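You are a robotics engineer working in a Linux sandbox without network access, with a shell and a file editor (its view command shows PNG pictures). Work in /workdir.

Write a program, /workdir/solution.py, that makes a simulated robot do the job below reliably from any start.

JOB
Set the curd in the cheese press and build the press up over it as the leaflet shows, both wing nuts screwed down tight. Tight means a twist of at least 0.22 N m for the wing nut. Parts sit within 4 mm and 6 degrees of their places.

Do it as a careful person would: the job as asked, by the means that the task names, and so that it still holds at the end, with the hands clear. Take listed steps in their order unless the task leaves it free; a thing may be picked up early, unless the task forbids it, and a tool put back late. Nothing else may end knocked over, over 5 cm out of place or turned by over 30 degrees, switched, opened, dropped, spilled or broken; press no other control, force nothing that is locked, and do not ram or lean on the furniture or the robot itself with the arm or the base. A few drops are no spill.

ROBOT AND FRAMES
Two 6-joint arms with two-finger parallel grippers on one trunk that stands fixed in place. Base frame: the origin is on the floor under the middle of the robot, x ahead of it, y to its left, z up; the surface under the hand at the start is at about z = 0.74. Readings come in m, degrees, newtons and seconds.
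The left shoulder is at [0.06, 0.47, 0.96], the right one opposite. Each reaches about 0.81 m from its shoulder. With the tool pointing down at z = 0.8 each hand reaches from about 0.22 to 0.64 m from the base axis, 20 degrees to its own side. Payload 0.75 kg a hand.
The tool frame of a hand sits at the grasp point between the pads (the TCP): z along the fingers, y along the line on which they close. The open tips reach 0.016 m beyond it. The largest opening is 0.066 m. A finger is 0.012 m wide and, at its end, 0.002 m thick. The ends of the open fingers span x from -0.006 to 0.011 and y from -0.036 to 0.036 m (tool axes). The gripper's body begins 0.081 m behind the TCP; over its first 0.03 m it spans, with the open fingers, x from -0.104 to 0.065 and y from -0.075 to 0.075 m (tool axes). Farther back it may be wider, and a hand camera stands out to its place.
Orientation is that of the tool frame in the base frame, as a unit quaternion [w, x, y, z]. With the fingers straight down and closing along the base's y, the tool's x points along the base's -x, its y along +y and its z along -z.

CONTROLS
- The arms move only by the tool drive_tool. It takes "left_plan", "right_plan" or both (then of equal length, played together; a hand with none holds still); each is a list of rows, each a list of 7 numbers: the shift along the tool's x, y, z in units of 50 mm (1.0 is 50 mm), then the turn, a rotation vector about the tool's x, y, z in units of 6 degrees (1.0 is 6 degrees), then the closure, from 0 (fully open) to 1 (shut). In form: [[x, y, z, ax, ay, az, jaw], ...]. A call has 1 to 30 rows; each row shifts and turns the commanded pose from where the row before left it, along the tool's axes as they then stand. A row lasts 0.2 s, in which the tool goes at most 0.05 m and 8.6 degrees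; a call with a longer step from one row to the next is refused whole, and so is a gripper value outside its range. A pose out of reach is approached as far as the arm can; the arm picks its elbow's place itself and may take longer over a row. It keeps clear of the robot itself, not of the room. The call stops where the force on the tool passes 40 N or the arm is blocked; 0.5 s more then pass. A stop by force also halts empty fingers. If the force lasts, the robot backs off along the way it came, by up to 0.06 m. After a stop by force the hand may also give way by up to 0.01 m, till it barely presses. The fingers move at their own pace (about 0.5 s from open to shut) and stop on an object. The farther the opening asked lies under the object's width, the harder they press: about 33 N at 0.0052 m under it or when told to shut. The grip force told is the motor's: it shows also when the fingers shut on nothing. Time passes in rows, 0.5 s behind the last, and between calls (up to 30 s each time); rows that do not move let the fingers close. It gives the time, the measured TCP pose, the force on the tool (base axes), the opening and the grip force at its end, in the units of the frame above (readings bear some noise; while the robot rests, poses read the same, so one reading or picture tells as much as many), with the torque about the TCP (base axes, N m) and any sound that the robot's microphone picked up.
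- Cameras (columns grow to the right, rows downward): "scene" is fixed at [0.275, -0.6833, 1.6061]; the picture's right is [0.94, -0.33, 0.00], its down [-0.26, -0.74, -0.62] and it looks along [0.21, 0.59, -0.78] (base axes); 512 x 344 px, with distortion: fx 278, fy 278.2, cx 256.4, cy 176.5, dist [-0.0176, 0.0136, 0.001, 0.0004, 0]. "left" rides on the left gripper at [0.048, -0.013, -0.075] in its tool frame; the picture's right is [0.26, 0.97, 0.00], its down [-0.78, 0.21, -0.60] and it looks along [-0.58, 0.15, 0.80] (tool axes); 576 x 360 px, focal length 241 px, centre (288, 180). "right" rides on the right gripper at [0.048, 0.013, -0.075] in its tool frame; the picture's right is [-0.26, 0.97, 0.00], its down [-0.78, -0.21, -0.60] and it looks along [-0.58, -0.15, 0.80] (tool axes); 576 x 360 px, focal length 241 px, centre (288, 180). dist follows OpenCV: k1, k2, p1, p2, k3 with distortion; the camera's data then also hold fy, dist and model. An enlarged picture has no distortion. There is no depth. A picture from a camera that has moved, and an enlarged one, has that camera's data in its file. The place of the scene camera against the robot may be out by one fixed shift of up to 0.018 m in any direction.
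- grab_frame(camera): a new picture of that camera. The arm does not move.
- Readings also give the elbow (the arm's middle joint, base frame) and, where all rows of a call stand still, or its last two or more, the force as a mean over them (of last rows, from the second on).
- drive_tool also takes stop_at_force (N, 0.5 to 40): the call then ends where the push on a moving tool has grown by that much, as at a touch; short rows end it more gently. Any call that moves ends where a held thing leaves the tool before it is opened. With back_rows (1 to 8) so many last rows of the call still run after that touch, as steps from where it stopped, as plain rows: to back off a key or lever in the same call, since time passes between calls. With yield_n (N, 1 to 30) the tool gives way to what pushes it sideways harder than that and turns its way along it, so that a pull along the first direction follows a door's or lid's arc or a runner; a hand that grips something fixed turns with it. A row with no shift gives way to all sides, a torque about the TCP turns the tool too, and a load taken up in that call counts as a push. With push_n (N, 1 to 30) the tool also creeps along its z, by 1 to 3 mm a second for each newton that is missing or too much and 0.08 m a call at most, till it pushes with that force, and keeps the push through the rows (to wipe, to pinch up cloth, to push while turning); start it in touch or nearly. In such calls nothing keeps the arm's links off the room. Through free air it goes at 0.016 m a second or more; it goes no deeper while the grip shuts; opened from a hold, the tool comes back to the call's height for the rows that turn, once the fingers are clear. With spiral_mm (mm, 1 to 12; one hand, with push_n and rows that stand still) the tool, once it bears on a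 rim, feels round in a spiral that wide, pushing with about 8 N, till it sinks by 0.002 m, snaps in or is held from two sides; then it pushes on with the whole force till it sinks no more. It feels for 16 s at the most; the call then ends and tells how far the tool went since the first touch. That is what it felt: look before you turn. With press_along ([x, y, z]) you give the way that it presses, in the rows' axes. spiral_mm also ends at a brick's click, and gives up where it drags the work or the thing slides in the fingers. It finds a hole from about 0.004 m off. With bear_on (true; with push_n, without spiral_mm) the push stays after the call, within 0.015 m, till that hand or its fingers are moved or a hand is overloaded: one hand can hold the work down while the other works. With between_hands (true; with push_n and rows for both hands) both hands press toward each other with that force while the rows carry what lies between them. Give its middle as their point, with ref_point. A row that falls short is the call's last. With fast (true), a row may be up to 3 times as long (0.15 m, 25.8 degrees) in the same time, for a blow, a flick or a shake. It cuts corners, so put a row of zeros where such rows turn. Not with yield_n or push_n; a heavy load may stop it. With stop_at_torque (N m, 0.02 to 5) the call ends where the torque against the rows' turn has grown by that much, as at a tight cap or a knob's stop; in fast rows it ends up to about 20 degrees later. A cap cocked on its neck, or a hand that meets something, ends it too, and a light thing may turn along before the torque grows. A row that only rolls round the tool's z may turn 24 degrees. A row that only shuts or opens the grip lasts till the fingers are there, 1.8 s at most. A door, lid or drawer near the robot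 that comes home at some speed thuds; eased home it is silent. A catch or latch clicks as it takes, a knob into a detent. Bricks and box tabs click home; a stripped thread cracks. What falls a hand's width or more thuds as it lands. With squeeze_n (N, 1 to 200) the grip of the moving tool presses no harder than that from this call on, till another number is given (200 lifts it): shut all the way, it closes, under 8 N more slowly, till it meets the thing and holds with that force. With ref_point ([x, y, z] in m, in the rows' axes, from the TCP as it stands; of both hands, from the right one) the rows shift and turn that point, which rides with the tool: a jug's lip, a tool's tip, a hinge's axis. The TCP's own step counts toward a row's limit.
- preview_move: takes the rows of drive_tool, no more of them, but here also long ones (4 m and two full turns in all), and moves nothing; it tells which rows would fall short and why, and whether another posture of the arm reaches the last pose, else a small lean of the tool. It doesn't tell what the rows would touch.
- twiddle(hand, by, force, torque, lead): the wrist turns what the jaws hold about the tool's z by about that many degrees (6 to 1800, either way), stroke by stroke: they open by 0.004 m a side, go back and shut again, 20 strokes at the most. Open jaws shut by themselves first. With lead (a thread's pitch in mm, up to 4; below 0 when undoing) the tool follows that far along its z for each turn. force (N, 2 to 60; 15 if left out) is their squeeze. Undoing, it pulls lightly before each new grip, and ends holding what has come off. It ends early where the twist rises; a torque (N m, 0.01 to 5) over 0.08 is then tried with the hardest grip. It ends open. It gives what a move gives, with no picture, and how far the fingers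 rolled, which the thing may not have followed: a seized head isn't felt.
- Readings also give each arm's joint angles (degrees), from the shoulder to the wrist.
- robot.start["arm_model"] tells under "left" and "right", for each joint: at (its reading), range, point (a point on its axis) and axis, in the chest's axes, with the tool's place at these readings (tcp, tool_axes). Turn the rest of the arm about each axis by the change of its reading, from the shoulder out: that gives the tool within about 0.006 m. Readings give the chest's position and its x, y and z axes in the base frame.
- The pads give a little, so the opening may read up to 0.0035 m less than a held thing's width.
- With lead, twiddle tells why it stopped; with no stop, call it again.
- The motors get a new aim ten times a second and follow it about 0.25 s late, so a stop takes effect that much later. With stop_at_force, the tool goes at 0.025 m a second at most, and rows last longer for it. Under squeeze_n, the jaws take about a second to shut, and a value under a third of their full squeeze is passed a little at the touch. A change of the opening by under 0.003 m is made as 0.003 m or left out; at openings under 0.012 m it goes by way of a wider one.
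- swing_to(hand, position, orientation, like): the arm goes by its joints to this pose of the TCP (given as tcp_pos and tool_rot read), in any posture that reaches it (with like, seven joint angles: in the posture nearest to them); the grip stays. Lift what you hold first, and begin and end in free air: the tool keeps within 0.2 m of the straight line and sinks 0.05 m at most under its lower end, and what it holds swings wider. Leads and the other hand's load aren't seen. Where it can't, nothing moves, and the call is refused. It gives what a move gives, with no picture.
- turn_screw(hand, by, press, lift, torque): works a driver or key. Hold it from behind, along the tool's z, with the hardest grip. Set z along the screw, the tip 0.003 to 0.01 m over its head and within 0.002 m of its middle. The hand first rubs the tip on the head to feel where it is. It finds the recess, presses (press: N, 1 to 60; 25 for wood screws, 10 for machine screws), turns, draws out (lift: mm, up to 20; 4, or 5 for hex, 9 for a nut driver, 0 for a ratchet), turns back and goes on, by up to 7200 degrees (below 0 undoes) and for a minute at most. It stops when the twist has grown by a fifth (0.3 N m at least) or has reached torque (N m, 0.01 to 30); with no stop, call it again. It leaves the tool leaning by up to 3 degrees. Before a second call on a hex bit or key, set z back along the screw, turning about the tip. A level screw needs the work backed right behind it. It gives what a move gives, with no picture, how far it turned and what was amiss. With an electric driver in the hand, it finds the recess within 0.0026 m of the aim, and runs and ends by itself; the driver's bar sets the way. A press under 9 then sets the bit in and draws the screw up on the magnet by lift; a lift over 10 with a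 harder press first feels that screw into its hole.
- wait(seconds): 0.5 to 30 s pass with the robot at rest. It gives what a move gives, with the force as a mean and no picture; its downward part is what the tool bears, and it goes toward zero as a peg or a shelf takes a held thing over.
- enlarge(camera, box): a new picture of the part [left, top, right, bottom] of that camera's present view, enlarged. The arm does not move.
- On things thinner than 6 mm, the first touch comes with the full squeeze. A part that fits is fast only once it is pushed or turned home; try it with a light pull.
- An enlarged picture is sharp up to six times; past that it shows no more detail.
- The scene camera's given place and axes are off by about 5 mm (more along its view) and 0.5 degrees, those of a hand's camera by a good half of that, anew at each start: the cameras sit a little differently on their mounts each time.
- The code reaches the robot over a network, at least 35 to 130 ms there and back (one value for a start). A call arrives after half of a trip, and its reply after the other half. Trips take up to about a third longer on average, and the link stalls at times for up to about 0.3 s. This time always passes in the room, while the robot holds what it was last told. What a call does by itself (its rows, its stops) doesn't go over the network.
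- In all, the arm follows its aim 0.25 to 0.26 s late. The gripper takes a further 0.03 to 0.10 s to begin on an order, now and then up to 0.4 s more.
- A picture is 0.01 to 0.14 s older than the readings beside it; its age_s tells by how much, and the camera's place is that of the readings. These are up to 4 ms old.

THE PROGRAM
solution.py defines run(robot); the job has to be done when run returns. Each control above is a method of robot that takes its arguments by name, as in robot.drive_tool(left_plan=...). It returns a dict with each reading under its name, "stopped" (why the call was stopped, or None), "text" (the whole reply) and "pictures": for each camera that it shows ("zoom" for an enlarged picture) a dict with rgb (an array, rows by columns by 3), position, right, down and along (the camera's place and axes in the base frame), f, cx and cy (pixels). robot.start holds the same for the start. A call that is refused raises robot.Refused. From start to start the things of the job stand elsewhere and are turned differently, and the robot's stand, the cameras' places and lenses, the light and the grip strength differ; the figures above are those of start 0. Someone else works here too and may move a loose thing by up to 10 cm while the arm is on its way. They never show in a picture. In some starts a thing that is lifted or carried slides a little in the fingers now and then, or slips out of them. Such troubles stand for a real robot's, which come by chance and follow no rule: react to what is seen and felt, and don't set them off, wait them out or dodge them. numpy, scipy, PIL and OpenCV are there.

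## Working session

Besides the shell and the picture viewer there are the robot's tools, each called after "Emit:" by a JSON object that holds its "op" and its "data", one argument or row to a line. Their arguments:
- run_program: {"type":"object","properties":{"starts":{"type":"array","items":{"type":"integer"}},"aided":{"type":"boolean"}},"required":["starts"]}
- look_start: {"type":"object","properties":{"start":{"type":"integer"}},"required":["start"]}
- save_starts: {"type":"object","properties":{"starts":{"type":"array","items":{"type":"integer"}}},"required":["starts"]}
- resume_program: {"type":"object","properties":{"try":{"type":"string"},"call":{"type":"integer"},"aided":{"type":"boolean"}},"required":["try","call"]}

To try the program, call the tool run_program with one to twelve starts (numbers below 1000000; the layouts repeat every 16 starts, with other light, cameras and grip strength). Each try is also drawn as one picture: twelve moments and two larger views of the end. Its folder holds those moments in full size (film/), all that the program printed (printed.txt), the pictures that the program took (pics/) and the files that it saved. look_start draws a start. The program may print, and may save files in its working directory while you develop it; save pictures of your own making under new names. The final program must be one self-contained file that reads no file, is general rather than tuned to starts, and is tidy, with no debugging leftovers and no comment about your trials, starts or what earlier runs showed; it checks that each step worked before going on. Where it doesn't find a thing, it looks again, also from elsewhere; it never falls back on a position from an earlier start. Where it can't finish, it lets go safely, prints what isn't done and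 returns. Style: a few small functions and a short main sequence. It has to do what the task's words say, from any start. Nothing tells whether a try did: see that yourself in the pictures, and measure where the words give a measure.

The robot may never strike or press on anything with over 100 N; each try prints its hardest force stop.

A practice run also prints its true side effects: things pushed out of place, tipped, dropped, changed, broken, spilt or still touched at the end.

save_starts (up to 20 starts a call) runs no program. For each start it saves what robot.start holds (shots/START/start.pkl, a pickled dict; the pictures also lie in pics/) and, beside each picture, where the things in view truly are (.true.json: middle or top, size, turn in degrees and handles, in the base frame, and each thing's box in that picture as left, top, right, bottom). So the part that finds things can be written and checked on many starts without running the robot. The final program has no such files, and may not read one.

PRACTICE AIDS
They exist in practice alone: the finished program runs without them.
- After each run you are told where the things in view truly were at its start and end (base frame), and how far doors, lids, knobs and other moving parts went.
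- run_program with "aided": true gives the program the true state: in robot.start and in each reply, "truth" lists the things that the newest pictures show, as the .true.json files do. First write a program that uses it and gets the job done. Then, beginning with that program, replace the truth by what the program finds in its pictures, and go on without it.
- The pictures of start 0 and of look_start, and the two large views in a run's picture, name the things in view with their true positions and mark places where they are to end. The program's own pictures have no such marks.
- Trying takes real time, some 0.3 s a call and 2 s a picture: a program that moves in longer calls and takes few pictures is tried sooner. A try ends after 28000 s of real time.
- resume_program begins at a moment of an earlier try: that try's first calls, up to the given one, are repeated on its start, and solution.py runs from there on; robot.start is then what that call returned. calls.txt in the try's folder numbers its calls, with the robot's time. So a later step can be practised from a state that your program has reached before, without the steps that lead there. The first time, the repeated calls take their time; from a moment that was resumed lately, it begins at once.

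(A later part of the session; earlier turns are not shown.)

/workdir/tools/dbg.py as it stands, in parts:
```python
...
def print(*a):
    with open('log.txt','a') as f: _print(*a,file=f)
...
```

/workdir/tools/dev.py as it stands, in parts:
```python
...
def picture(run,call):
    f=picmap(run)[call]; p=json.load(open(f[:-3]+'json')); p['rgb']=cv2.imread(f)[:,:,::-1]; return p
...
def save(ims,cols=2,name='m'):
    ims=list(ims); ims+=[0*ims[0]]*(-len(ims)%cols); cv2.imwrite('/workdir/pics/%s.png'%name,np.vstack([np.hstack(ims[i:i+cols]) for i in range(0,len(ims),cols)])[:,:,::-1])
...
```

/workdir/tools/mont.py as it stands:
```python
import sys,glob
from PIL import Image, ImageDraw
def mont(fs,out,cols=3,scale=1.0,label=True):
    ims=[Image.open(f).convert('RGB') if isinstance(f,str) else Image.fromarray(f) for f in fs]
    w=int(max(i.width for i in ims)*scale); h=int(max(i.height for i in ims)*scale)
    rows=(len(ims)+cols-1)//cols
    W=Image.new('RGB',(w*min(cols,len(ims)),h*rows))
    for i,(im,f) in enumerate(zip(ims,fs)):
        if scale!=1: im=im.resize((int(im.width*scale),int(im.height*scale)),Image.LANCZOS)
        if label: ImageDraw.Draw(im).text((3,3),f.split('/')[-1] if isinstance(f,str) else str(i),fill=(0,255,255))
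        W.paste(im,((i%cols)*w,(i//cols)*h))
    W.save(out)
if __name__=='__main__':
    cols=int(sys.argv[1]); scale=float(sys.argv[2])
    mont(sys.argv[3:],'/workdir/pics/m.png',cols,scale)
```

```bash
cd /workdir; cat tools/dbg.py; cat tools/lg.sh; cat tools/sum.sh; tools/lg.sh 043_start61 950 | cut -c1-220 | head -150
```

```text
# development only: logs by wrapping
import pickle,time,os,traceback
np.set_printoptions(precision=2,suppress=True,linewidth=200)
N=[0]; U=np.array([1e3,1e3,1e3,1,1,1]); CALLS=[0]; LAST={}; G=globals()
_print=print
def print(*a):
    with open('log.txt','a') as f: _print(*a,file=f)
def overlay(view,items,name):
    im=np.clip(view.colours,0,255).astype(np.uint8).copy()
    for k,(solids,pose) in enumerate(items):
        for u in view.outline(solids,pose,5)[1]:
            x,y=int(round(u[0])),int(round(u[1]))
            if 0<=y<im.shape[0] and 0<=x<im.shape[1]: im[y:y+2,x:x+2]=[(0,255,0),(255,0,255),(0,255,255)][k%3]
    N[0]+=1; cv2.imwrite('o%04d_%s.jpg'%(N[0],name),im[:,:,::-1],[1,88]); return N[0]
def wrap(f):
    inner=G[f.__name__[1:]]; G[f.__name__[1:]]=lambda *a,**k:f(inner,*a,**k)
QUIET=[0]
@wrap
def _locate(f,thing,guesses,views,spread,*a):
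    r=f(thing,guesses,views,spread,*a)
    if not QUIET[0]:
        for v in views[-2:]: n=overlay(v.of(thing),[(thing.solids,r[1])],thing.kind)
        print('  o%d'%n,thing.kind,'match %.2f'%r[0],'step',step_between(guesses[0],r[1])*U,'call',CALLS[0])
    return r
@wrap
def _pick_out(f,mosaic,kind,things,count,**k):
    QUIET[0]+=1; r=f(mosaic,kind,things,count,**k); QUIET[0]-=1
    print('  o0 picked',kind,['%.2f(%.0f,%.0f,%.0f)'%(s,*(place_of(t.pose)-TABLE*Z)*1e3) for s,t in r[:5]]); return r
@wrap
def _examine(f,bench,thing):
    p=thing.pose; r=f(bench,thing); print('  examined',thing.kind,r,where(thing),'moved',(place_of(thing.pose-p)*1e3).round(),'call',CALLS[0]); return r
@wrap
def _close_finds(f,bench,thing,kinds):
    r=f(bench,thing,kinds); print('  close',thing.kind,(middle_of(thing)*1e3-[0,0,740]).round(),'->',['%s %.2f %s'%(t.kind,s,where(t)) for s,t in best(r,1)],'call',CALLS[0]); return r
def where(t): return '%s tilt %.0f yaw %.0f'%(((place_of(t.pose)-TABLE*Z)*1e3).round(),tilt(t.pose),heading(t.pose))
@wrap
def _plan_step(f,bench,step):
    t,arm,g,stop=r=f(bench,step); print('PLAN',step.kind,where(t),arm.side,'lean',round(180-tilt(g.pose)),(place_of(g.pose)*1e3).round(),'final' if stop is None else 'via %s'%place_of(stop),'call',CALLS[0]); return r
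@wrap
def _look_at_load(f,bench,arm,slip,swings=(0,)):
    s=f(bench,arm,slip,swings)
    if slip==.5: t=arm.load[0]; print('  sink %.1f'%foot_height(t),(step_between(LAST['mouth'],t.pose)*U)[[0,1,3,4,5]],'F',arm.force,'m %.2f'%s,'o%d'%N[0],'call',CALLS[0])
    return s
@wrap
def _find_mouth(f,bench,arm,step):
    m=LAST['mouth']=f(bench,arm,step); print('  mouth',place_of(m-at_height(bench,step,step.entry))*1e3,'q',arm.angles.round()); checkpoint(bench,'mouth',step=STEPS.index(step),mouth=m); return m
@wrap
def _check_seat(f,bench,thing,step):
    try: f(bench,thing,step)
    finally: report(bench.robot)
@wrap
def _sight_on_press(f,bench,thing,guesses):
    f(bench,thing,guesses); print('  sighted',thing.kind,'foot %.1f'%foot_height(thing),(apply(inverse(bench.base.pose),place_of(thing.pose))*1e3).round(1),'tilt %.1f'%tilt(thing.pose),'o%d'%N[0])
@wrap
def _persist(f,bench,action,*a,**k):
    if action is G['fit_part']: checkpoint(bench,'step',step=STEPS.index(a[0]))
    if action is G['run_down']: checkpoint(bench,'step',step=12)
    if action is G['tighten']: checkpoint(bench,'step',step=13)
    return f(bench,action,*a,**k)
@wrap
def _pull_press(f,bench,end,way,arm,tool):
    print('PULL',where(bench.base),end,way,arm.side,'expect',(lambda p:(place_of(p),heading(p)))(trailed(bench.base,end,way)[-1]),'call',CALLS[0]); f(bench,end,way,arm,tool); report(bench.robot)
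@wrap
def _plan_drag(f,bench,bar):
    r=f(bench,bar); print('DRAG',where(bar),[(a.side,place_of(t),t[:3,2],w) for a,t,w in r],'call',CALLS[0]); return r
@wrap
def _stroke(f,bench,arm,nut,lean):
    h=heading(nut.pose); z=foot_height(nut); r=f(bench,arm,nut,lean)
    T=[t for t in LAST.get('zoom') or [] if t['name'] in('wing nut','brass washer') and length(np.array(t['centre'][:2])-nut.pose[:2,3])<.02]
    print('  stroke',arm.side,lean,'from z %.1f yaw %.0f'%(z,h),'seen',LAST['seen'],r,'end torque',LAST.get('tq'),'true before',[(round(t['foot_top_z'][0]*1e3-740),t['yaw'],t['tilt']) for t in T],'call',CALLS[0],'t %.0f'%(time.time()-T0)); return r
@wrap
def _look_at_nut(f,bench,arm,nut):
    p=f(bench,arm,nut); LAST['seen']=(step_between(nut.pose,p)*U)[[0,1,2,5]].round(1); return p
@wrap
def _twist_home(f,arm):
    q=arm.angles[5]; r=f(arm); print('  twist',r,arm.torque,'went %.1f'%(arm.angles[5]-q)); return r
@wrap
def _measure_arm(f,bench,arm):
    f(bench,arm); print('calibrated',arm.side,len(arm.sightings),where(bench.base),arm.flaws[:6],'call',CALLS[0])
@wrap
def _find_tall_things(f,bench):
    f(bench); print('tall',[(t.kind,where(t)) for t in bench.things],'call',CALLS[0])
@wrap
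def _survey(f,bench,*r,**k):
    try: f(bench,*r,**k)
    finally: compare(bench)
def compare(bench):
    T=bench.robot.truth
    if not T: return print('SURVEY',[(t.kind,where(t)) for t in bench.things if not t.fitted])
    b=[u for u in T if 'base' in u['name']]; d=(np.array(b[0]['centre'])-place_of(bench.base.pose))*[1,1,0] if b else 0; out=[]
    for t in bench.things:
        c=apply(t.pose,np.mean(bounds(t.solids),0))+d; e=[length((c-u['centre'])[:2])*1e3 for u in T if u['name'].split()[-1]==t.kind]
        if not t.fitted: out.append('%s %s'%(t.kind,'%.0f'%min(e) if e else '?'))
    print('SURVEY errors',', '.join(out),'call',CALLS[0],'t %.0f'%(time.time()-T0))
T0=time.time()
_init=Trouble.__init__
def _new(s,*a): _init(s,*a); print('TROUBLE',*a,'call',CALLS[0],'in',[f.name for f in traceback.extract_stack()[:-1] if f.name[0] not in '_<'][-4:])
Trouble.__init__=_new
CAP=6500
class Cap(Exception): pass
class Spy:
    def __init__(s,r): s.r=r; s.start=r.start; s.Refused=r.Refused; s.truth=r.start.get('truth')
    def __getattr__(s,n):
        def f(*a,**k):
            if time.time()-T0>CAP: print('CAP reached'); raise Cap()
            CALLS[0]+=1; o=getattr(s.r,n)(*a,**k); LAST['reply']=o
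            if n=='enlarge': LAST['zoom']=o.get('truth')
            if 'stop_at_torque' in k: LAST['tq']=o[('left' if 'left_plan' in k else 'right')+'_torque'][2]
            if o.get('truth') and n=='grab_frame': s.truth=o['truth']
            if o.get('stopped'):
                side='left' if 'left_plan' in k else 'right'; print('  STOPPED call',CALLS[0],o['stopped'][:80],'of',len(k.get(side+'_plan',())),o[side+'_tcp_pos'],o[side+'_joint angles'])
            if 'out of reach' in o['text']: print('  SHORT call',CALLS[0],[l for l in o['text'].splitlines() if 'out of reach' in l][0][:300])
            for w in('thud','click','crack','sound','heard'):
                if w in o['text'] : print('  SOUND call',CALLS[0],[l for l in o['text'].splitlines() if w in l][:1]); break
            return o
        return f
def report(robot,base_name='press base'):
    if not robot.truth: return
    robot.grab_frame(camera='scene'); T=robot.truth; b=[t for t in T if t['name']==base_name]
    if not b: return
    b=b[0]; B=shift(*b['centre'][:2],TABLE)@turn(Z,b['yaw'])
    on=sorted([t for t in T if t is not b and (abs(apply(inverse(B),t['centre'])[:2])<[.13,.085]).all()],key=lambda t:t['foot_top_z'][0])
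    print('  TRUTH',b['centre'][:2],b['yaw'],*['%s%s/%s'%(t['name'].split()[-1],(apply(inverse(B),[*t['centre'][:2],t['foot_top_z'][0]])*1e3).round().astype(int).tolist(),t['tilt']) for t in on[-3:]],'t %.0f'%(time.time()-T0))
def checkpoint(bench,tag,**extra):
    arms=[{k:v for k,v in a.__dict__.items() if k not in('robot','reply','load')}|dict(load=a.load and (bench.things.index(a.load[0]),a.load[1])) for a in bench.arms]
    pickle.dump(dict(call=CALLS[0],arms=arms,things=[{k:v for k,v in t.__dict__.items() if k!='solids'} for t in bench.things],extra=extra),open('ck%04d_%s%s.pkl'%(CALLS[0],tag,extra.get('step','')),'wb'))
def restore(bench,c):
    CALLS[0]=c['call']
    for d in c['things']: t=Thing(d['kind'],d['pose']); t.__dict__.update(d); bench.things.append(t)
    bench.base=bench.all('base')[0]
    for a,d in zip(bench.arms,c['arms']): a.__dict__.update(d); a.load=d['load'] and (bench.things[d['load'][0]],d['load'][1])
    return c['extra']
LOOKS=[]
def state(bench):
    return dict(arms=[dict(readings=a.readings,flaws=a.flaws,opening=a.opening,force=a.force,load=a.load and (bench.things.index(a.load[0]),a.load[1])) for a in bench.arms],things=[{k:v for k,v in t.__dict__.items() if k!='solids'} for t in bench.things])
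@wrap
def _look(f,bench,arm,points):
    v=f(bench,arm,points); names=[f.name for f in traceback.extract_stack()[:-1] if f.name[0] not in '_<'][-5:]
    with open('looks.pkl','ab') as o: pickle.dump(dict(call=CALLS[0],side=arm.side,by=names,truth=LAST.get('zoom'),**state(bench)),o)
    return v
@wrap
def _measure_leaflet(f,bench):
    try: f(bench)
    finally: print('leaflet',where(bench.all('leaflet')[0]),[(t['centre'],t['yaw']) for t in LAST.get('zoom') or [] if t['name']=='leaflet'],'call',CALLS[0])
@wrap
def _spot_leaflet(f,*a):
    r=f(*a); print('  o0 leaflet %.2f'%r[0],place_of(r[1]),round(heading(r[1]))); return r
@wrap
def _take_stock(f,bench):
    if not CHECKPOINT: return f(bench)
    import base64; k=restore(bench,pickle.loads(base64.b64decode(CHECKPOINT)))['step']; LAST['skip']=STEPS[:k]
@wrap
def _fit_part(f,bench,step):
    if step not in LAST.get('skip',()): f(bench,step)
@wrap
def _run(f,robot):
    robot=Spy(robot)
    try: f(robot)
    except Cap: G['CAP']+=100
    except Exception: print(traceback.format_exc()); raise
    report(robot); print('END',CALLS,'t %.0f'%(time.time()-T0))
#!/bin/bash
# lg.sh RUN [FROM] [HIDE]: log from the first line that matches, without overlays
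f=/workdir/runs/$1/log.txt
awk "/${2:-.}/{f=1} f" $f | grep -v -E "${3:-^  o[0-9]+ }" | sed -e 's/drive_tool stopped//' -e 's/  */ /g' | cut -c1-230
#!/bin/bash
# one-line story of each try of a run
for r in /workdir/runs/$1_start*; do echo "== $(basename $r)"; grep -E "^PLAN|^PULL|^DRAG|TROUBLE|  sink|^END|CAP|STOPPED|SHORT|Not done|SOUND|Error" $r/log.txt | awk '/^PLAN/{if(p)print p, "sinks", n; p=$0; n=0; next} /sink/{n++; next} {if(p)print p, "sinks", n; p=""; print}' | sed -e 's/  */ /g' -e 's/PLAN \([a-z]*\) .* \(l\|r\)\(eft\|ight\) lean \([-0-9]*\).* \(final\|via\).* sinks/\1 \2\4 \5/' -e 's/ final//' -e 's/TROUBLE \(.*\) call \([0-9]*\).*/!\1 @\2/' -e 's/STOPPED call \([0-9]*\).*hand): \(.\{18\}\).*/STOP@\1 \2/' -e 's/PULL.*/PULL/' -e 's/^DRAG.*/DRAG/' -e 's/SOUND call \([0-9]*\).*/SOUND@\1/' | tr '\n' ';' | cut -c1-2200; echo; done
```

```bash
cd /workdir; cat src/b_view.py src/f_cal.py; cat tools/dev.py; cat /tmp/q.py
```

```text
# ---------------------------------------------------------------- fitting solids to pictures

SURPRISE = 0.004  # what a fit has to gain in its match for each squared spread that it strays from the guess


class View:
    """A picture, the pose of its camera, and the things that may stand in front of what is looked for."""

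    def __init__(self, picture, camera, screens=()):
        self.camera, self.screens = camera, list(screens)
        self.focal, self.centre = picture["f"], np.array([picture["cx"], picture["cy"]]) - 0.5
        self.colours = cv2.GaussianBlur(picture["rgb"].astype(np.float32), (0, 0), 0.7)
        self.size = np.array(self.colours.shape[1::-1])
        gx, gy = (cv2.Sobel(self.colours, -1, *order, scale=1 / 8) for order in ((1, 0), (0, 1)))
        xx, xy, yy = ((a * b).sum(2) for a, b in ((gx, gx), (gx, gy), (gy, gy)))
        faint = (1.5 + 0.03 * cv2.blur(self.colours.sum(2) / 3, (5, 5))) ** 2
        self.grain = np.dstack([xx - yy, 2 * xy]) / (xx + yy + faint)[..., None]

    @property
    def eye(self):
        return place_of(self.camera)

    def of(self, thing):
        """The same view, with this thing no longer a screen."""
        view = copy.copy(self)
        view.screens = [screen for screen in self.screens if screen is not thing]
        return view

    def pixels(self):
        return np.stack(np.meshgrid(*map(np.arange, self.size)), -1)

    def project(self, points):
        local = apply(inverse(self.camera), points)
        return self.centre + self.focal * local[..., :2] / np.maximum(local[..., 2:], 1e-3)

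    def ray(self, pixels):
        flat = (np.asarray(pixels, float) - self.centre) / self.focal
        return unit(np.concatenate([flat, np.ones_like(flat[..., :1])], -1) @ self.camera[:3, :3].T)

    def shows(self, points, border=2):
        pixels = self.project(points)
        seen = ((pixels >= border) & (pixels < self.size - border)).all(-1)
        seen[seen] = ~screened(self.screens, points[seen], self.eye, 2 * MM)
        return seen

    def outline(self, solids, pose, spacing=4):
        """The solids' visible edge points, their pixels and the edges' normals in the picture."""
        eye = apply(inverse(pose), self.eye)
        edges = [edge for solid in solids for edge in solid.edges(eye, spacing * length(eye) / self.focal)]
        points, ways = (np.concatenate(part) for part in zip(*edges))
        points, ways = apply(pose, points), ways @ pose[:3, :3].T
        strides = np.minimum(length(np.diff(self.project(points), axis=0, prepend=0)), 12)
        seen = np.diff(np.cumsum(strides) // np.clip(strides.sum() / 300, spacing / 2, 10), prepend=-1) > 0
        seen[seen] = self.shows(points[seen])
        seen[seen] = ~hidden(solids, pose, points[seen], self.eye, -0.1 * MM)
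        points, ways, pixels = points[seen], ways[seen], self.project(points[seen])
        return points, pixels, unit(self.project(points + 1e-4 * ways) - pixels)[:, ::-1] * [1, -1]

    def find_edges(self, pixels, normals, reach):
        """How far along its normal the likeliest edge lies from each pixel, and how clear it is (0 to 1)."""
        steps = np.arange(-reach - 1, reach + 1.1, 0.5)
        line = pixels[:, None] + steps[:, None] * normals[:, None]
        profile = sum(sample(self.colours, line + side * normals[:, None, ::-1] * [1, -1]) for side in (-1, 0, 1)) / 3
        slope = length(profile[:, 2:] - profile[:, :-2])
        clear = slope / (slope + 2.5 + 0.04 * profile[:, 1:-1].mean(2))
        before, here, after = slope[:, :-2], slope[:, 1:-1], slope[:, 2:]
        merit = clear[:, 1:-1] ** 2 * np.exp(-(steps[2:-2] / reach) ** 2) * ((here >= before) & (here > after))
        best = np.arange(len(pixels)), merit.argmax(1)
        finer = 0.25 * (before - after)[best] / np.minimum((before - 2 * here + after)[best], -1e-6)
        return steps[2:-2][best[1]] + np.clip(finer, -0.25, 0.25), clear[:, 1:-1][best] * (merit[best] > 0)

    def slopes(self, points, normals, pivot):
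        """Pixels moved along the normals for each part of a step about the pivot."""
        local = apply(inverse(self.camera), points)
        push = np.c_[normals, -(normals * local[:, :2]).sum(1) / local[:, 2]] * self.focal / local[:, 2:]
        push = push @ self.camera[:3, :3].T
        return np.c_[push, np.radians(np.cross(points - pivot, push))]

    def agreement(self, pixels, normals, blur=0.0):
        """How well the picture's edges run as the given ones do: near 0 by chance, 1 at best."""
        grain = cv2.GaussianBlur(self.grain, (0, 0), blur) if blur else self.grain
        x, y = normals[..., 0], normals[..., 1]
        return (sample(grain, pixels) * np.stack([x * x - y * y, 2 * x * y], -1)).sum(-1)


def enlarged(robot, name, camera, focal, frame, points):
    """The named camera's view, enlarged round the points."""
    local = apply(inverse(camera), points)
    pixels = frame / 2 + focal * local[:, :2] / np.maximum(local[:, 2:], 0.02)
    low, high = np.clip([pixels.min(0), pixels.max(0)], 0, frame)
    size = frame * np.clip(((high - low) / frame).max(), 1 / 6, 0.95)
    corner = np.clip((low + high - size) / 2, 0, frame - size)
    return View(robot.enlarge(camera=name, box=[int(v) for v in (*corner, *corner + size)])["pictures"]["zoom"], camera)


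def sample(image, pixels):
    """The image's values at an array of pixels, which need not be whole."""
    flat = np.asarray(pixels, np.float32).reshape(-1, 2)
    padded = np.resize(flat, (len(flat) // 1024 + 1, 1024, 2))
    values = cv2.remap(image, padded, None, cv2.INTER_LINEAR, borderMode=cv2.BORDER_REPLICATE)
    return values.reshape(-1, *image.shape[2:])[:len(flat)].reshape(*np.shape(pixels)[:-1], *image.shape[2:])


def spread_of(across, up, lean, spin):
    """A spread of poses (its columns are independent, likely steps), from millimetres and degrees."""
    return np.diag([across * MM, across * MM, up * MM, lean, lean, spin])


def refine(solids, pose, views, spread, prior=None, reaches=(6, 4, 3, 2, 2, 1.5)):
    """The pose that lays the solids' edges on those of the views, within about the spread of the prior.
    Also gives what the views alone know about it (an inverse covariance)."""
    prior, stiffness = pose if prior is None else prior, np.linalg.inv(spread @ spread.T)
    knowledge = np.zeros((6, 6))
    for reach in reaches:
        rows = []
        for view in views:
            points, pixels, normals = view.outline(solids, pose)
            if len(points):
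                noise = math.hypot(0.4, 0.15 * MM * view.focal / length(place_of(pose) - view.eye))
                rows.append(np.c_[view.slopes(points, normals, place_of(pose)),
                                  *view.find_edges(pixels, normals, reach), np.full(len(points), 3 * noise)])
        if not rows:
            break
        slopes, (gaps, clear, noise) = np.concatenate(rows)[:, :6], np.concatenate(rows)[:, 6:].T
        step, pull = np.zeros(6), stiffness @ step_between(pose, prior)
        for _ in range(4):
            weights = clear ** 2 / (1 + ((gaps - slopes @ step) / (0.4 * reach)) ** 2) ** 2 / noise ** 2
            knowledge = slopes.T * weights @ slopes
            step = np.linalg.solve(knowledge + stiffness, slopes.T * weights @ gaps + pull)
        pose = nudged(pose, step)
    return pose, knowledge


def match(solids, pose, views):
    """How well the solids at this pose agree with the views (0 to 1)."""
    scores = np.concatenate([view.agreement(*view.outline(solids, pose)[1:]) for view in views])
    return scores.sum() / (len(scores) + 12)


def slide(solids, pose, view, radius, count=1):
    """The poses, at the same distance and up to radius pixels off, at which the solids best suit the view."""
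    _, pixels, normals = view.outline(solids, pose)
    keep = np.linspace(0, len(pixels) - 1, min(len(pixels), 250)).astype(int)
    stride = max(1.0, radius / 24)
    grid = np.arange(-radius, radius + 0.1, stride)
    offsets = np.stack(np.meshgrid(grid, grid), -1)
    scores = view.agreement(pixels[keep] + offsets[:, :, None], normals[keep], 0.7 * stride).sum(-1) / (len(keep) + 3)
    peaks = np.argwhere(scores == ndimage.maximum_filter(scores, 5))
    peaks = peaks[np.argsort(-scores[tuple(peaks.T)])[:count]]
    ray = place_of(pose) - view.eye
    middle = pixels.mean(0) if len(pixels) else view.centre
    swings = [np.degrees(np.cross(view.ray(middle), view.ray(middle + offsets[tuple(peak)]))) for peak in peaks]
    return [(scores[tuple(peak)], shift(*np.cross(np.radians(swing), ray)) @ pose) for peak, swing in zip(peaks, swings)]


def scatter(solids, pose, views, spread):
    """Poses within about the spread that suit the views, with rough scores: the ends of many short random climbs."""
    draws, outlines = np.zeros((40, 6)), [[part[::1 + len(part) // 80] for part in view.outline(solids, pose)] for view in views]
    for reach, blur in ((1.2, 3), (0.5, 2.5), (0.3, 2), (0.15, 1.5)):
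        draws = draws[:, None] + reach * CHANCE.normal(size=(len(draws), 25, 6)) * (np.arange(25) > 0)[:, None]
        scores = -SURPRISE * length(draws) ** 2
        for view, (points, pixels, normals) in zip(views, outlines):
            moves = [draws @ (view.slopes(points, way + 0 * normals, place_of(pose)) @ spread).T for way in np.eye(2)]
            scores += view.agreement(pixels + np.stack(moves, -1), normals, blur).sum(-1) / (len(points) + 3) / len(views)
        draws, scores = draws[np.arange(len(draws)), scores.argmax(1)], scores.max(1)
    return [(score, nudged(pose, spread @ draw)) for score, draw in zip(scores, draws)]


# ---------------------------------------------------------------- measuring the arms' flaws

def sight_base(view, guess, doubt):
    """The base's pose in one view, if the guess is up to doubt (degrees) off; also its knowledge and match."""
    starts = [start for spin, rise in itertools.product(np.linspace(-doubt, doubt, 5), (-3, 0, 3))
              for start in slide(PLATE, shift(0, 0, rise * doubt * MM) @ guess @ turn(Z, spin), view, view.focal * doubt / 40, 2)]
    spread, fits = spread_of(5 * doubt, 5 * doubt, doubt, doubt), []
    for _, pose in best(starts, 4):
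        pose, _ = refine(PLATE, pose, [view], spread, guess, (8, 6, 4, 3, 2))
        pose, knowledge = refine(BASE, pose, [view], spread, guess, (8, 6, 5, 4, 3, 2, 2))
        fits.append((match(BASE, pose, [view]), pose, knowledge))
    return best(fits)[0]


def sight_fingers(view, tool, opening):
    """The tool's pose as the fingers show it in one view; also its knowledge and match."""
    solids, view.screens = fingers(opening), [Thing("hand", tool, knuckles(opening))]
    ray = unit(place_of(tool) - view.eye)
    starts = [slide(solids, shift(*ray * depth) @ tool, view, view.focal / 9)[0] for depth in np.arange(-12, 13, 2) * MM]
    fits = [refine(solids, pose, [view], spread_of(5, 5, 0.4, 0.4), tool) for _, pose in best(starts, 3)]
    return best([(match(solids, pose, [view]), pose, knowledge) for pose, knowledge in fits])[0]


def note_sighting(arm, view, pose, knowledge, of_base):
    doubt = np.linalg.inv(knowledge + np.eye(6)) + spread_of(0.3, 0.3, 0.1, 0.1) ** 2
    arm.sightings.append((of_base, arm.readings, view.camera, pose, np.linalg.cholesky(np.linalg.inv(doubt)).T))


def calibrate(arms, base):
    """Finds the arms' flaws and the base's pose that explain all sightings best. Gives the pose."""
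    def unpack(values):
        return (values[3:].reshape(len(arms), -1) * FLAW_SPREAD,
                shift(*place_of(base)[:2] + 0.1 * values[:2], TABLE) @ turn(Z, heading(base) + 30 * values[2]))

    def misfits(values):
        flaws, pose = unpack(values)
        for arm, own in zip(arms, flaws):
            cameras = arm.camera(np.array([sighting[1] for sighting in arm.sightings]).reshape(-1, 6), own)
            for (of_base, _, believed, seen, weight), camera in zip(arm.sightings, cameras):
                relative = inverse(camera) @ pose if of_base else inverse(nudged(camera_mount(arm.side), own[9:]))
                yield weight @ step_between(seen, believed @ relative)

    fit = optimize.least_squares(lambda values: np.concatenate([values, *misfits(values)]),
                                 np.zeros(3 + len(arms) * len(FLAW_SPREAD)), loss="soft_l1", ftol=1e-4)
    flaws, pose = unpack(fit.x)
    for arm, own in zip(arms, flaws):
        arm.flaws = own
    return pose
import sys,pickle,json,glob,time
sys.path.insert(0,'/workdir/tools')
from mont import mont
import os
def load(*names):
    g=sys._getframe(1).f_globals
    for f in sorted(glob.glob('/workdir/src/*.py')):
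        if not names or os.path.basename(f)[0] in names: exec(compile(open(f).read(),f,'exec'),g)
    g['np'].set_printoptions(precision=4,suppress=True,linewidth=200)
import numpy as np, cv2
def campose(pic):
    T=np.eye(4); M=np.array([pic['right'],pic['down'],pic['along']]).T; U,_,V=np.linalg.svd(M); T[:3,:3]=U@V; T[:3,3]=pic['position']; return T
def draw(view,items,scale=1,crop=None):
    im=np.clip(view.colours,0,255).astype(np.uint8).copy()
    if scale!=1: im=cv2.resize(im,None,fx=scale,fy=scale,interpolation=cv2.INTER_CUBIC)
    for k,(solids,pose) in enumerate(items):
        _,px,_=view.outline(solids,pose,4/scale)
        for u in (px+0.5)*scale-0.5:
            x,y=int(round(u[0])),int(round(u[1]))
            if 0<=y<im.shape[0] and 0<=x<im.shape[1]: im[y:y+2,x:x+2]=[(0,255,0),(0,255,255),(255,0,255),(255,255,0)][k%4]
    return im
import functools
@functools.cache
def picmap(run):
    calls=[int(l.split()[0]) for l in open(f'/workdir/runs/{run}/calls.txt') if 'enlarge' in l]
    files=sorted(glob.glob(f'/workdir/runs/{run}/pics/*_zoom.png'),key=lambda f:int(os.path.basename(f).split('_')[0])); return dict(zip(calls[::-1],files[::-1]))
def picture(run,call):
    f=picmap(run)[call]; p=json.load(open(f[:-3]+'json')); p['rgb']=cv2.imread(f)[:,:,::-1]; return p
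def bench_of(G,path):
    c=pickle.load(open(path,'rb'))
    class R: start=pickle.load(open('/workdir/shots/0/start.pkl','rb'))
    b=G['Bench'](R)
    for d in c['things']: t=G['Thing'](d['kind'],d['pose']); t.__dict__.update(d); b.things.append(t)
    b.base=b.all('base')[0]
    for a,d in zip(b.arms,c['arms']): a.__dict__.update(d); a.load=d['load'] and (b.things[d['load'][0]],d['load'][1])
    return b,c
U=np.array([1e3,1e3,1e3,1,1,1])
def view_at(G,bench,run,call,side=None,opening=None):
    """Rebuilds the calibrated view of a call; moves the arm there."""
    st=pickle.load(open('/workdir/shots/%d/start.pkl'%(int(run.split('start')[1])%16),'rb')); p=picture(run,call); opts=[]
    for arm in bench.arms:
        if side and arm.side!=side: continue
        T=np.eye(4); T[:3,3]=st[arm.side+'_tcp_pos']; T[:3,:3]=G['Rotation'].from_quat(np.roll(st[arm.side+'_tool_rot'],-1)).as_matrix()
        tool=campose(p)@np.linalg.inv(np.linalg.inv(T)@campose(st['pictures'][arm.side])); q=G['angles_for'](G['SHOULDERS'][arm.side],tool)
        opts.append((min(G['strain'](q),50)+abs(q[0])/100,arm,q))
    _,arm,q=min(opts,key=lambda o:o[0]); arm.readings=q
    if opening is not None: arm.opening=opening
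    if arm.load: arm.load[0].pose=arm.pose@arm.load[1]
    v=G['View'](p,arm.camera(q,arm.flaws)); v.screens=[G['Thing']('hand',arm.pose,G['fingers'](arm.opening)+G['knuckles'](arm.opening)),G['STAND'],*bench.things]
    return v,arm
def save(ims,cols=2,name='m'):
    ims=list(ims); ims+=[0*ims[0]]*(-len(ims)%cols); cv2.imwrite('/workdir/pics/%s.png'%name,np.vstack([np.hstack(ims[i:i+cols]) for i in range(0,len(ims),cols)])[:,:,::-1])
def looks(run):
    out=[]
    with open(f'/workdir/runs/{run}/looks.pkl','rb') as f:
        try:
            while 1: out.append(pickle.load(f))
        except EOFError: return out
@functools.cache
def _start(): return pickle.load(open('/workdir/shots/0/start.pkl','rb'))
def bench_at(G,L):
    class R: start=_start()
    b=G['Bench'](R)
    for d in L['things']: t=G['Thing'](d['kind'],d['pose']); t.__dict__.update(d); b.things.append(t)
    b.base=(b.all('base') or [None])[0]
    for a,d in zip(b.arms,L['arms']): a.__dict__.update(d); a.load=d['load'] and (b.things[d['load'][0]],d['load'][1])
    return b
def view_of(G,run,L,b=None):
    """The view of a logged look; with b, its screens are b's things."""
    own=bench_at(G,L); arm=[a for a in own.arms if a.side==L['side']][0]
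    v=G['View'](picture(run,L['call']),arm.camera(arm.readings,arm.flaws))
    v.screens=[G['Thing']('hand',arm.pose,G['fingers'](arm.opening)+G['knuckles'](arm.opening)),G['STAND'],*(b or own).things,*own.other(arm).body()]
    return v
import sys; sys.path.insert(0,'/workdir/tools')
from dev import *
load(); G=globals(); np.set_printoptions(precision=1,suppress=True)
run=sys.argv[1]; a0,a1=map(int,sys.argv[2:4])
for L in looks(run):
    if a0<=L['call']<=a1:
        b=bench_at(G,L); arm=[a for a in b.arms if a.side==L['side']][0]
        print(L['call'],L['by'][-2:],arm.side,'q',arm.angles,'tcp',place_of(arm.pose)*1e3,'z',arm.pose[:3,2]*100,'open %.1f'%(arm.opening*1e3),'F',arm.force,[(t['name'],t['centre']) for t in L['truth'] or [] if sys.argv[4] in t['name']])
print('flaws',arm.flaws[:6],arm.flaws[6:12]*1e3)
```

```bash
cd /workdir; tools/sum.sh 043; grep -v -E "^  o[0-9]+ " runs/043_start61/log.txt | awk '/PLAN nut/{f=1} f' | sed -e 's/  */ /g' | cut -c1-200 | head -90
```

```text
== 043_start47
dish l0 1;hoop l40 0;!the hoop is not to be seen in the hand @224;!the hoop lies where no hand can take it to its place @304;!the hoop lies where no hand can take it to its place @321;!the hoop lies where no hand can take it to its place @338;!the hoop lies where no hand can take it to its place @357;!the hoop lies where no hand can take it to its place @374;!the hoop lies where no hand can take it to its place @392;!the hoop lies where no hand can take it to its place @410;Not done from fitting a hoop on: the hoop lies where no hand can take it to its place.;END [413] t 1121;

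== 043_start53
dish l0 2;hoop l0 1;follower l10 4;block l10 5;bar r40 8;spring l0 22;spring r10 25;!the spring went down beside its rod @558;spring r10 14;bar r30 5;washer r50 2;washer r10 3;nut r90 via 0;nut r90 via 0;nut r50 3;nut r50 2; STOP@1115 the held thing lef; STOP@1139 the held thing lef; STOP@1147 the torque grew by; STOP@1149 the held thing lef; STOP@1165 the torque grew by; STOP@1168 the held thing lef; STOP@1184 the torque grew by;END [1192] t 2750;

== 043_start60
dish l20 1;hoop l20 1;follower l30 4;PULL; STOP@328 the held thing lef;PULL; STOP@344 the held thing lef;block l20 2;!the block does not sit in its place @385;!the block does not sit in its place @399;block l20 0; STOP@414 the held thing lef;!the block slipped out of the fingers @414;block l20 2;bar r0 via 0;bar l20 14;spring r20 via 0;spring r30 via 0;spring l50 0; STOP@602 the held thing lef; SOUND@602;!the spring slipped out of the fingers @602;spring r70 10;spring l10 11;bar r0 via 0; STOP@753 the held thing lef;!the bar slipped out of the fingers @753;bar r10 via 0;bar l20 6;washer r60 30;!the washer did not go in @1004;!there is no room to put the washer down @1005;!there is no room to put the washer down @1006;!there is no room to put the washer down @1007;!there is no room to put the washer down @1008;!there is no room to put the washer down @1009;!there is no room to put the washer down @1010;!there is no room to put the washer down @1011;Not done from fitting a washer on: there is no room to put the washer down.;!there is no room to put the washer down @1012;END [1013] t 1959;

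== 043_start61
dish l0 1;hoop l20 1;follower l10 5;block l10 3;bar r20 38;!the bar does not sit in its place @498;bar r20 5;spring l20 9;spring r40 0;!the spring was missed by the fingers @596;spring r50 9;bar r20 34;washer r30 2;washer r0 3;nut l50 1;nut r90 via 0;nut r90 via 0;nut r60 0; STOP@1016 the held thing lef; SOUND@1016;!the nut slipped out of the fingers @1016;!a nut is not to be found @1198;nut r90 via 0;!the nut is not where it was @1343;!a nut is not to be found @1519;!a nut is not to be found @1654;!a nut is not to be found @1794; SHORT call 1796 left hand out of reach, approached as far as the arm can: row 1 (row 1: the arm is stretched; short by 0.008 m and 1.0 degrees);!the left arm was stopped on its way @1796;!a nut is not to be found @1949;Not done from fitting a nut on: a nut is not to be found.;END [1952] t 4676;

== 043_start62
dish l0 2;hoop l10 1;PULL; STOP@259 the held thing lef;PULL; STOP@275 the held thing lef;PULL; STOP@290 the held thing lef;PULL;follower l0 4;block l0 0; STOP@360 the held thing lef;!the block slipped out of the fingers @360;block l0 3;bar r0 via 0;bar l20 12;spring l10 10;spring l0 13;bar r30 via 0;bar l0 5;washer r0 via 0;washer l0 2;washer r50 9;!the right arm cannot go straight there @786; STOP@787 the held thing lef;!the washer slipped out of the fingers @787; SHORT call 789 right hand out of reach, approached as far as the arm can: row 1 (row 1: joint 4, 6 at its end (1 is at the shoulder); short by 0.002 m and 7.0 degrees); SHORT call 790 right hand out of reach, approached as far as the arm can: row 4 (row 4: joint 4, 6 at its end (1 is at the shoulder); short by 0.019 m and 3.0 degrees);!the right arm was stopped on its way @790; SHORT call 792 right hand out of reach, approached as far as the arm can: row 2 (row 2: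 joint 4, 6 at its end (1 is at the shoulder); short by 0.02 m and 3.0 degrees);!the right arm was stopped on its way @792; SHORT call 794 right hand out of reach, approached as far as the arm can: row 1 (row 1: joint 4, 6 at its end (1 is at the shoulder); short by 0.012 m and 2.0 degrees);!the right arm was stopped on its way @794; SHORT call 796 right hand out of reach, approached as far as the arm can: row 4 (row 4: joint 4, 6 at its end (1 is at the shoulder); short by 0.022 m and 4.0 degrees);!the right arm was stopped on its way @796; SHORT call 797 right hand out of reach, approached as far as the arm can: row 1 (row 1: joint 4, 6 at its end (1 is at the shoulder); short by 0.004 m and 2.0 degrees); SHORT call 798 right hand out of reach, approached as far as the arm can: row 1 (row 1: joint 4, 6 at its end (1 is at the shoulder); short by 0.021 m and 3.0 degrees);!the right arm was stopped on its way @798; SHORT call 799 right hand out of reach, approached as far as the arm can: row 1 (row 1: joint 4, 6 at its end (1 is at the shoulder); short by 0.004 m and 2.0 degrees); SHORT call 800 right hand out of reach, approached as far as the arm can: row 1 (row 1: joint 4, 6 at its end (1 is at the shoulder); short by 0.024 m and 4.0 degre

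== 043_start73
dish l10 2;hoop l20 1;follower l20 4;block l40 0; STOP@318 the held thing lef; SOUND@318;!the block slipped out of the fingers @318;!a block is not to be found @434;block r30 3;bar r0 15;spring r20 10;spring r10 11;bar r10 via 0;bar r0 14;washer r20 2;washer r0 2;nut r60 2;nut r70 0;!the nut was missed by the fingers @928;nut r60 0;!the nut was missed by the fingers @958;nut r90 via 0;nut r70 2; STOP@1266 the held thing lef; STOP@1277 the torque grew by;!the base is not where it was @1288; STOP@1306 the torque grew by; STOP@1308 the held thing lef; STOP@1326 the held thing lef; STOP@1333 the torque grew by; STOP@1336 the held thing lef; STOP@1352 the torque grew by; STOP@1354 the held thing lef;END [1360] t 3072;

PLAN nut [582. 34. 9.] tilt 91 yaw -3 left lean 50 [12. 0. 20.] final call 924
 mouth [-0.36 -1.25 1.44] q [-70. 46. 52. 51. 94. 77.]
 sink 227.7 [-0.42 0.2 -0.15 -0.04 0.35] F [ 1.7 -1.7 3.4] m 0.61 o299 call 948
 sighted nut foot 224.1 [ 96.1 -0.4 224.1] tilt 0.2 o303
 TRUTH [0.382, -0.022] 92.0 washer[95, 1, 213]/0 washer[-94, -1, 213]/0 nut[95, 1, 223]/0 t 2007
PLAN nut [ 480. -403. 8.] tilt 73 yaw 83 right lean 90 [18. 4. 6.] via [ 0.36 -0.29 0.75] call 957
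 close nut [ 360. -300. 8.] -> ['nut 1.50 [ 359. -292. 8.] tilt 90 yaw -4'] call 984
 examined nut True [ 359. -292. 8.] tilt 90 yaw -4 moved [-1. -2. -0.] call 984
PLAN nut [ 359. -292. 8.] tilt 90 yaw -4 right lean 90 [16. -8. 6.] via [ 0.35 -0.29 0.75] call 984
 close nut [ 360. -300. 8.] -> ['nut 1.78 [ 356. -290. 8.] tilt 91 yaw -138'] call 1004
 examined nut True [ 356. -290. 8.] tilt 91 yaw -138 moved [ 4. 3. -0.] call 1004
PLAN nut [ 356. -290. 8.] tilt 91 yaw -138 right lean 60 [14. 0. 20.] final call 1004
 STOPPED call 1016 stopped in row 25 (right hand): the held thing left the tool; the commanded pose of 25 [0.3722, -0.0987, 1.0325] [70.3, 37.2, 0.0, 62.3, -61.6, 106.1, -67.0]
 SOUND call 1016 ['heard: thud']
TROUBLE the nut slipped out of the fingers call 1016 in ['travel', 'drive', 'send', 'lost']
 close base [385. -20. 118.] -> ['base 2.00 [385. -20. 0.] tilt 0 yaw 92'] call 1022
 examined base True [385. -20. 0.] tilt 0 yaw 92 moved [0. 0. 0.] call 1022
 close nut [ 388. -115. 233.] -> ['nut 0.14 [ 389. -125. 220.] tilt 0 yaw 93'] call 1026
 close nut [ 546. -353. 26.] -> ['spring 0.74 [ 540. -309. 13.] tilt 0 yaw -0'] call 1036
 close nut [ 544. -299. 26.] -> ['spring 0.78 [ 539. -298. 13.] tilt 0 yaw -0'] call 1040
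 close nut [ 250. -150. 10.] -> ['spring 1.00 [ 269. -144. 5.] tilt 51 yaw -10'] call 1044
 close nut [ 550. -315. 18.] -> ['spring 0.65 [ 539. -299. 13.] tilt 0 yaw 0'] call 1048
 close nut [ 490. -175. 18.] -> ['spring 0.46 [ 436. -119. 31.] tilt 55 yaw -85'] call 1052
 close nut [ 270. -165. 10.] -> ['spring 1.10 [ 263. -140. 5.] tilt 47 yaw -11'] call 1056
 close nut [ 550. -370. 18.] -> ['washer 0.42 [ 548. -361. 16.] tilt 0 yaw 0'] call 1060
 close nut [ 235. -170. 10.] -> ['washer 1.06 [ 280. -168. 9.] tilt 41 yaw -180'] call 1064
 close nut [ 455. -149. 34.] -> ['nut 0.63 [ 477. -152. 18.] tilt 128 yaw -32'] call 1068
 close nut [202. 146. 10.] -> ['spring 0.49 [206. 138. -3.] tilt 0 yaw 0'] call 1115
 close nut [ 204. -386. 9.] -> ['spring 0.84 [ 201. -357. 8.] tilt 77 yaw 81'] call 1120
 close nut [ 220. -275. 10.] -> ['spring 0.99 [ 193. -258. -3.] tilt 0 yaw 0'] call 1124
 close nut [210. 270. 10.] -> ['nut 0.73 [188. 200. 14.] tilt 112 yaw -108'] call 1129
 close nut [ 215. -375. 10.] -> ['nut 0.93 [ 173. -312. 13.] tilt 113 yaw 135'] call 1134
 close nut [467. 99. 24.] -> ['spring 0.68 [457. 105. 22.] tilt 0 yaw -0'] call 1139
 close nut [ 648. -296. 33.] -> ['nut 0.73 [ 647. -301. 32.] tilt 93 yaw 99'] call 1144
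 close nut [ 623. -392. 33.] -> ['nut 0.72 [ 615. -437. 34.] tilt 91 yaw -19'] call 1148
 close nut [215. 250. 10.] -> ['nut 0.54 [262. 199. 17.] tilt 128 yaw -133'] call 1189
 close nut [ 210. -245. 10.] -> ['spring 1.11 [ 190. -236. -3.] tilt 0 yaw -0'] call 1194
 close nut [ 215. -585. 10.] -> ['spring 0.71 [ 187. -584. -3.] tilt 0 yaw 0'] call 1198
TROUBLE a nut is not to be found call 1198 in ['run', 'persist', 'recover', 'survey']
SURVEY errors leaflet ?, board ? call 1198 t 2722
 close base [385. -20. 118.] -> ['base 2.22 [385. -19. -0.] tilt 1 yaw 92'] call 1203
 examined base True [385. -19. 0.] tilt 0 yaw 92 moved [-0. 0. 0.] call 1203
 close nut [ 206. -252. 8.] -> ['spring 1.01 [ 215. -271. -3.] tilt 0 yaw -0'] call 1246
 close nut [203. 169. 10.] -> ['spring 0.70 [193. 232. -3.] tilt 0 yaw -0'] call 1251
 close nut [215. 95. 10.] -> ['nut 0.56 [218. 35. 9.] tilt 97 yaw 70'] call 1255
 close nut [ 215. -410. 10.] -> ['spring 0.95 [ 206. -374. 7.] tilt 69 yaw 86'] call 1260
 close nut [ 215. -580. 10.] -> ['spring 0.81 [ 202. -629. 9.] tilt 88 yaw 136'] call 1264
 close nut [ 215. -225. 10.] -> ['spring 1.10 [ 214. -250. -3.] tilt 0 yaw -0'] call 1268
 close nut [ 220. -260. 10.] -> ['spring 0.79 [ 194. -234. 10.] tilt 92 yaw 102'] call 1272
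 close nut [185. -95. 10.] -> ['nut 0.67 [218. -50. 8.] tilt 76 yaw -168'] call 1276
 close nut [199. 246. 9.] -> ['nut 0.43 [201. 165. 14.] tilt 129 yaw -73'] call 1281
 close nut [ 198. -596. 10.] -> ['spring 1.09 [ 178. -598. -3.] tilt 0 yaw -0'] call 1286
 close nut [ 589. -526. 24.] -> ['nut 0.85 [ 583. -530. 24.] tilt 93 yaw 166'] call 1329
 close nut [471. 101. 16.] -> ['nut 0.58 [465. 100. 33.] tilt 87 yaw -78'] call 1334
 close nut [215. 255. 10.] -> ['nut 0.53 [216. 272. 12.] tilt 115 yaw 41'] call 1339
SURVEY errors leaflet ?, board ?, nut 331 call 1339 t 3091
PLAN nut [ 200. -259. 8.] tilt 88 yaw 128 right lean 90 [18. 3. 6.] via [ 0.51 -0.47 0.75] call 1339
TROUBLE the nut is not where it was call 1343 in ['fit_part', 'take', 'come_near', 'lost']
 close base [385. -19. 118.] -> ['base 2.15 [384. -19. -1.] tilt 0 yaw 92'] call 1349
 examined base True [384. -19. 0.] tilt 0 yaw 92 moved [-0. 0. 0.] call 1349
 close nut [ 251. -160. 10.] -> ['washer 0.67 [ 282. -172. 8.] tilt 39 yaw 167'] call 1359
 close nut [ 305. -150. 35.] -> ['spring 0.83 [ 264. -171. -3.] tilt 0 yaw -0'] call 1363
 close nut [ 195. -470. 10.] -> ['nut 0.86 [ 209. -431. 8.] tilt 84 yaw 119'] call 1367
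 close nut [ 200. -510. 10.] -> ['washer 1.02 [ 160. -470. 7.] tilt 32 yaw -180'] call 1371
 close nut [ 190. -270. 10.] -> ['spring 0.71 [ 205. -220. 7.] tilt 63 yaw -97'] call 1375
 close nut [ 185. -235. 10.] -> ['spring 0.69 [ 188. -242. 8.] tilt 73 yaw -77'] call 1379
 close nut [ 315. -155. 24.] -> ['washer 0.79 [ 237. -142. 6.] tilt 34 yaw -138'] call 1384
 close nut [ 215. -265. 10.] -> ['nut 0.83 [ 172. -217. 8.] tilt 91 yaw 176'] call 1393
 close nut [191. 243. 10.] -> ['washer 0.47 [205. 263. 8.] tilt 39 yaw 108'] call 1435
 close nut [204. 141. 10.] -> ['spring 0.67 [213. 179. -3.] tilt 0 yaw -0'] call 1439
 close nut [190. 570. 10.] -> ['spring 0.57 [196. 610. -3.] tilt 0 yaw 0'] call 1444
 close nut [ 235. -175. 10.] -> ['washer 1.07 [ 282. -170. 8.] tilt 38 yaw -178'] call 1449
 close nut [215. 280. 10.] -> ['spring 0.50 [238. 345. 5.] tilt 48 yaw -0'] call 1454
 close nut [203. 270. 9.] -> ['nut 0.42 [219. 243. 8.] tilt 89 yaw -88'] call 1458
 close nut [ 464. -148. 24.] -> ['nut 0.58 [420. -98. 33.] tilt 68 yaw 177'] call 1501
 close nut [210. 540. 10.] -> ['spring 0.50 [209. 560. 9.] tilt 90 yaw 168'] call 1506
 close nut [215. 585. 10.] -> ['spring 0.33 [240. 541. 5.] tilt 52 yaw 0'] call 1510
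 close nut [ 270. -180. 10.] -> ['nut 0.85 [ 250. -166. 22.] tilt 124 yaw -14'] call 1515
 close nut [ 589. -528. 26.] -> ['nut 0.44 [ 579. -531. 29.] tilt 86 yaw -60'] call 1519
TROUBLE a nut is not to be found call 1519 in ['run', 'persist', 'recover', 'survey']
SURVEY errors leaflet ?, board ? call 1519 t 3649
 close base [384. -19. 118.] -> ['base 2.00 [384. -19. -1.] tilt 1 yaw 92'] call 1524
 examined base True [384. -19. 0.] tilt 0 yaw 92 moved [-0. 0. 0.] call 1524
 close nut [ 193. -271. 8.] -> ['spring 0.84 [ 174. -270. 9.] tilt 90 yaw -96'] call 1567
 close nut [ 265. -155. 10.] -> ['spring 0.64 [ 264. -143. 7.] tilt 67 yaw -2'] call 1571
 close nut [ 215. -255. 10.] -> ['nut 0.72 [ 220. -234. 8.] tilt 76 yaw 169'] call 1576
 close nut [ 215. -570. 10.] -> ['spring 0.65 [ 202. -585. 9.] tilt 90 yaw -52'] call 1580
 close nut [ 210. -385. 10.] -> ['spring 0.61 [ 208. -422. -3.] tilt 0 yaw 0'] call 1584
 close nut [215. 395. 10.] -> ['spring 0.55 [214. 329. -3.] tilt 0 yaw -0'] call 1589
 close nut [215. 335. 10.] -> ['washer 0.95 [205. 267. -1.] tilt 36 yaw -97'] call 1593
```

```bash
cd /workdir; grep -E "^  o[0-9]+ (nut|spring|washer) " runs/043_start61/log.txt | awk '$NF>=1040 && $NF<=1066' | cut -c1-120; ls runs/043_start61 | grep -v "^o0" | head -40; python3 - <<'E'
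import sys; sys.path.insert(0,'/workdir/tools')
from dev import *
ims=[picture('043_start61',c)['rgb'] for c in (1042,1044,1054,1056,1062,1064)]
print([i.shape for i in ims])
save(ims,3)
E
```

```text
  o323 nut match 0.13 step [ 4.35  0.35  0.36 -1.1   1.89  0.2 ] call 1040
  o325 nut match 0.15 step [ 6.02  4.81  0.3  -2.26 -0.95  0.46] call 1044
  o327 nut match 0.04 step [ 0.94  6.87  0.87 -3.18  0.6  -6.66] call 1048
  o329 nut match 0.12 step [ 3.22  4.54  0.16 -3.76 -0.07 -1.72] call 1052
  o331 nut match 0.14 step [-2.31  4.74  1.85 -6.13 -0.64 -1.13] call 1056
  o333 nut match 0.10 step [ 0.93  1.53  0.08 -0.64 -1.45  1.95] call 1060
  o335 nut match 0.12 step [-1.35  6.21 -1.47 -6.25 -2.11  2.66] call 1064
calls.txt
ck0212_step0.pkl
ck0231_mouth0.pkl
ck0245_step1.pkl
ck0265_mouth1.pkl
ck0281_step2.pkl
ck0301_mouth2.pkl
ck0324_step3.pkl
ck0343_mouth3.pkl
ck0362_step4.pkl
ck0382_mouth4.pkl
ck0534_step5.pkl
ck0554_mouth5.pkl
ck0584_step6.pkl
ck0691_mouth6.pkl
ck0720_step7.pkl
ck0740_mouth7.pkl
ck0846_step8.pkl
ck0865_mouth8.pkl
ck0882_step9.pkl
ck0902_mouth9.pkl
ck0924_step10.pkl
ck0944_mouth10.pkl
ck0957_step11.pkl
film
film.png
log.txt
looks.pkl
pics
printed.txt
solution.py
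[(360, 576, 3), (360, 576, 3), (360, 576, 3), (360, 576, 3), (360, 576, 3), (360, 576, 3)]
```

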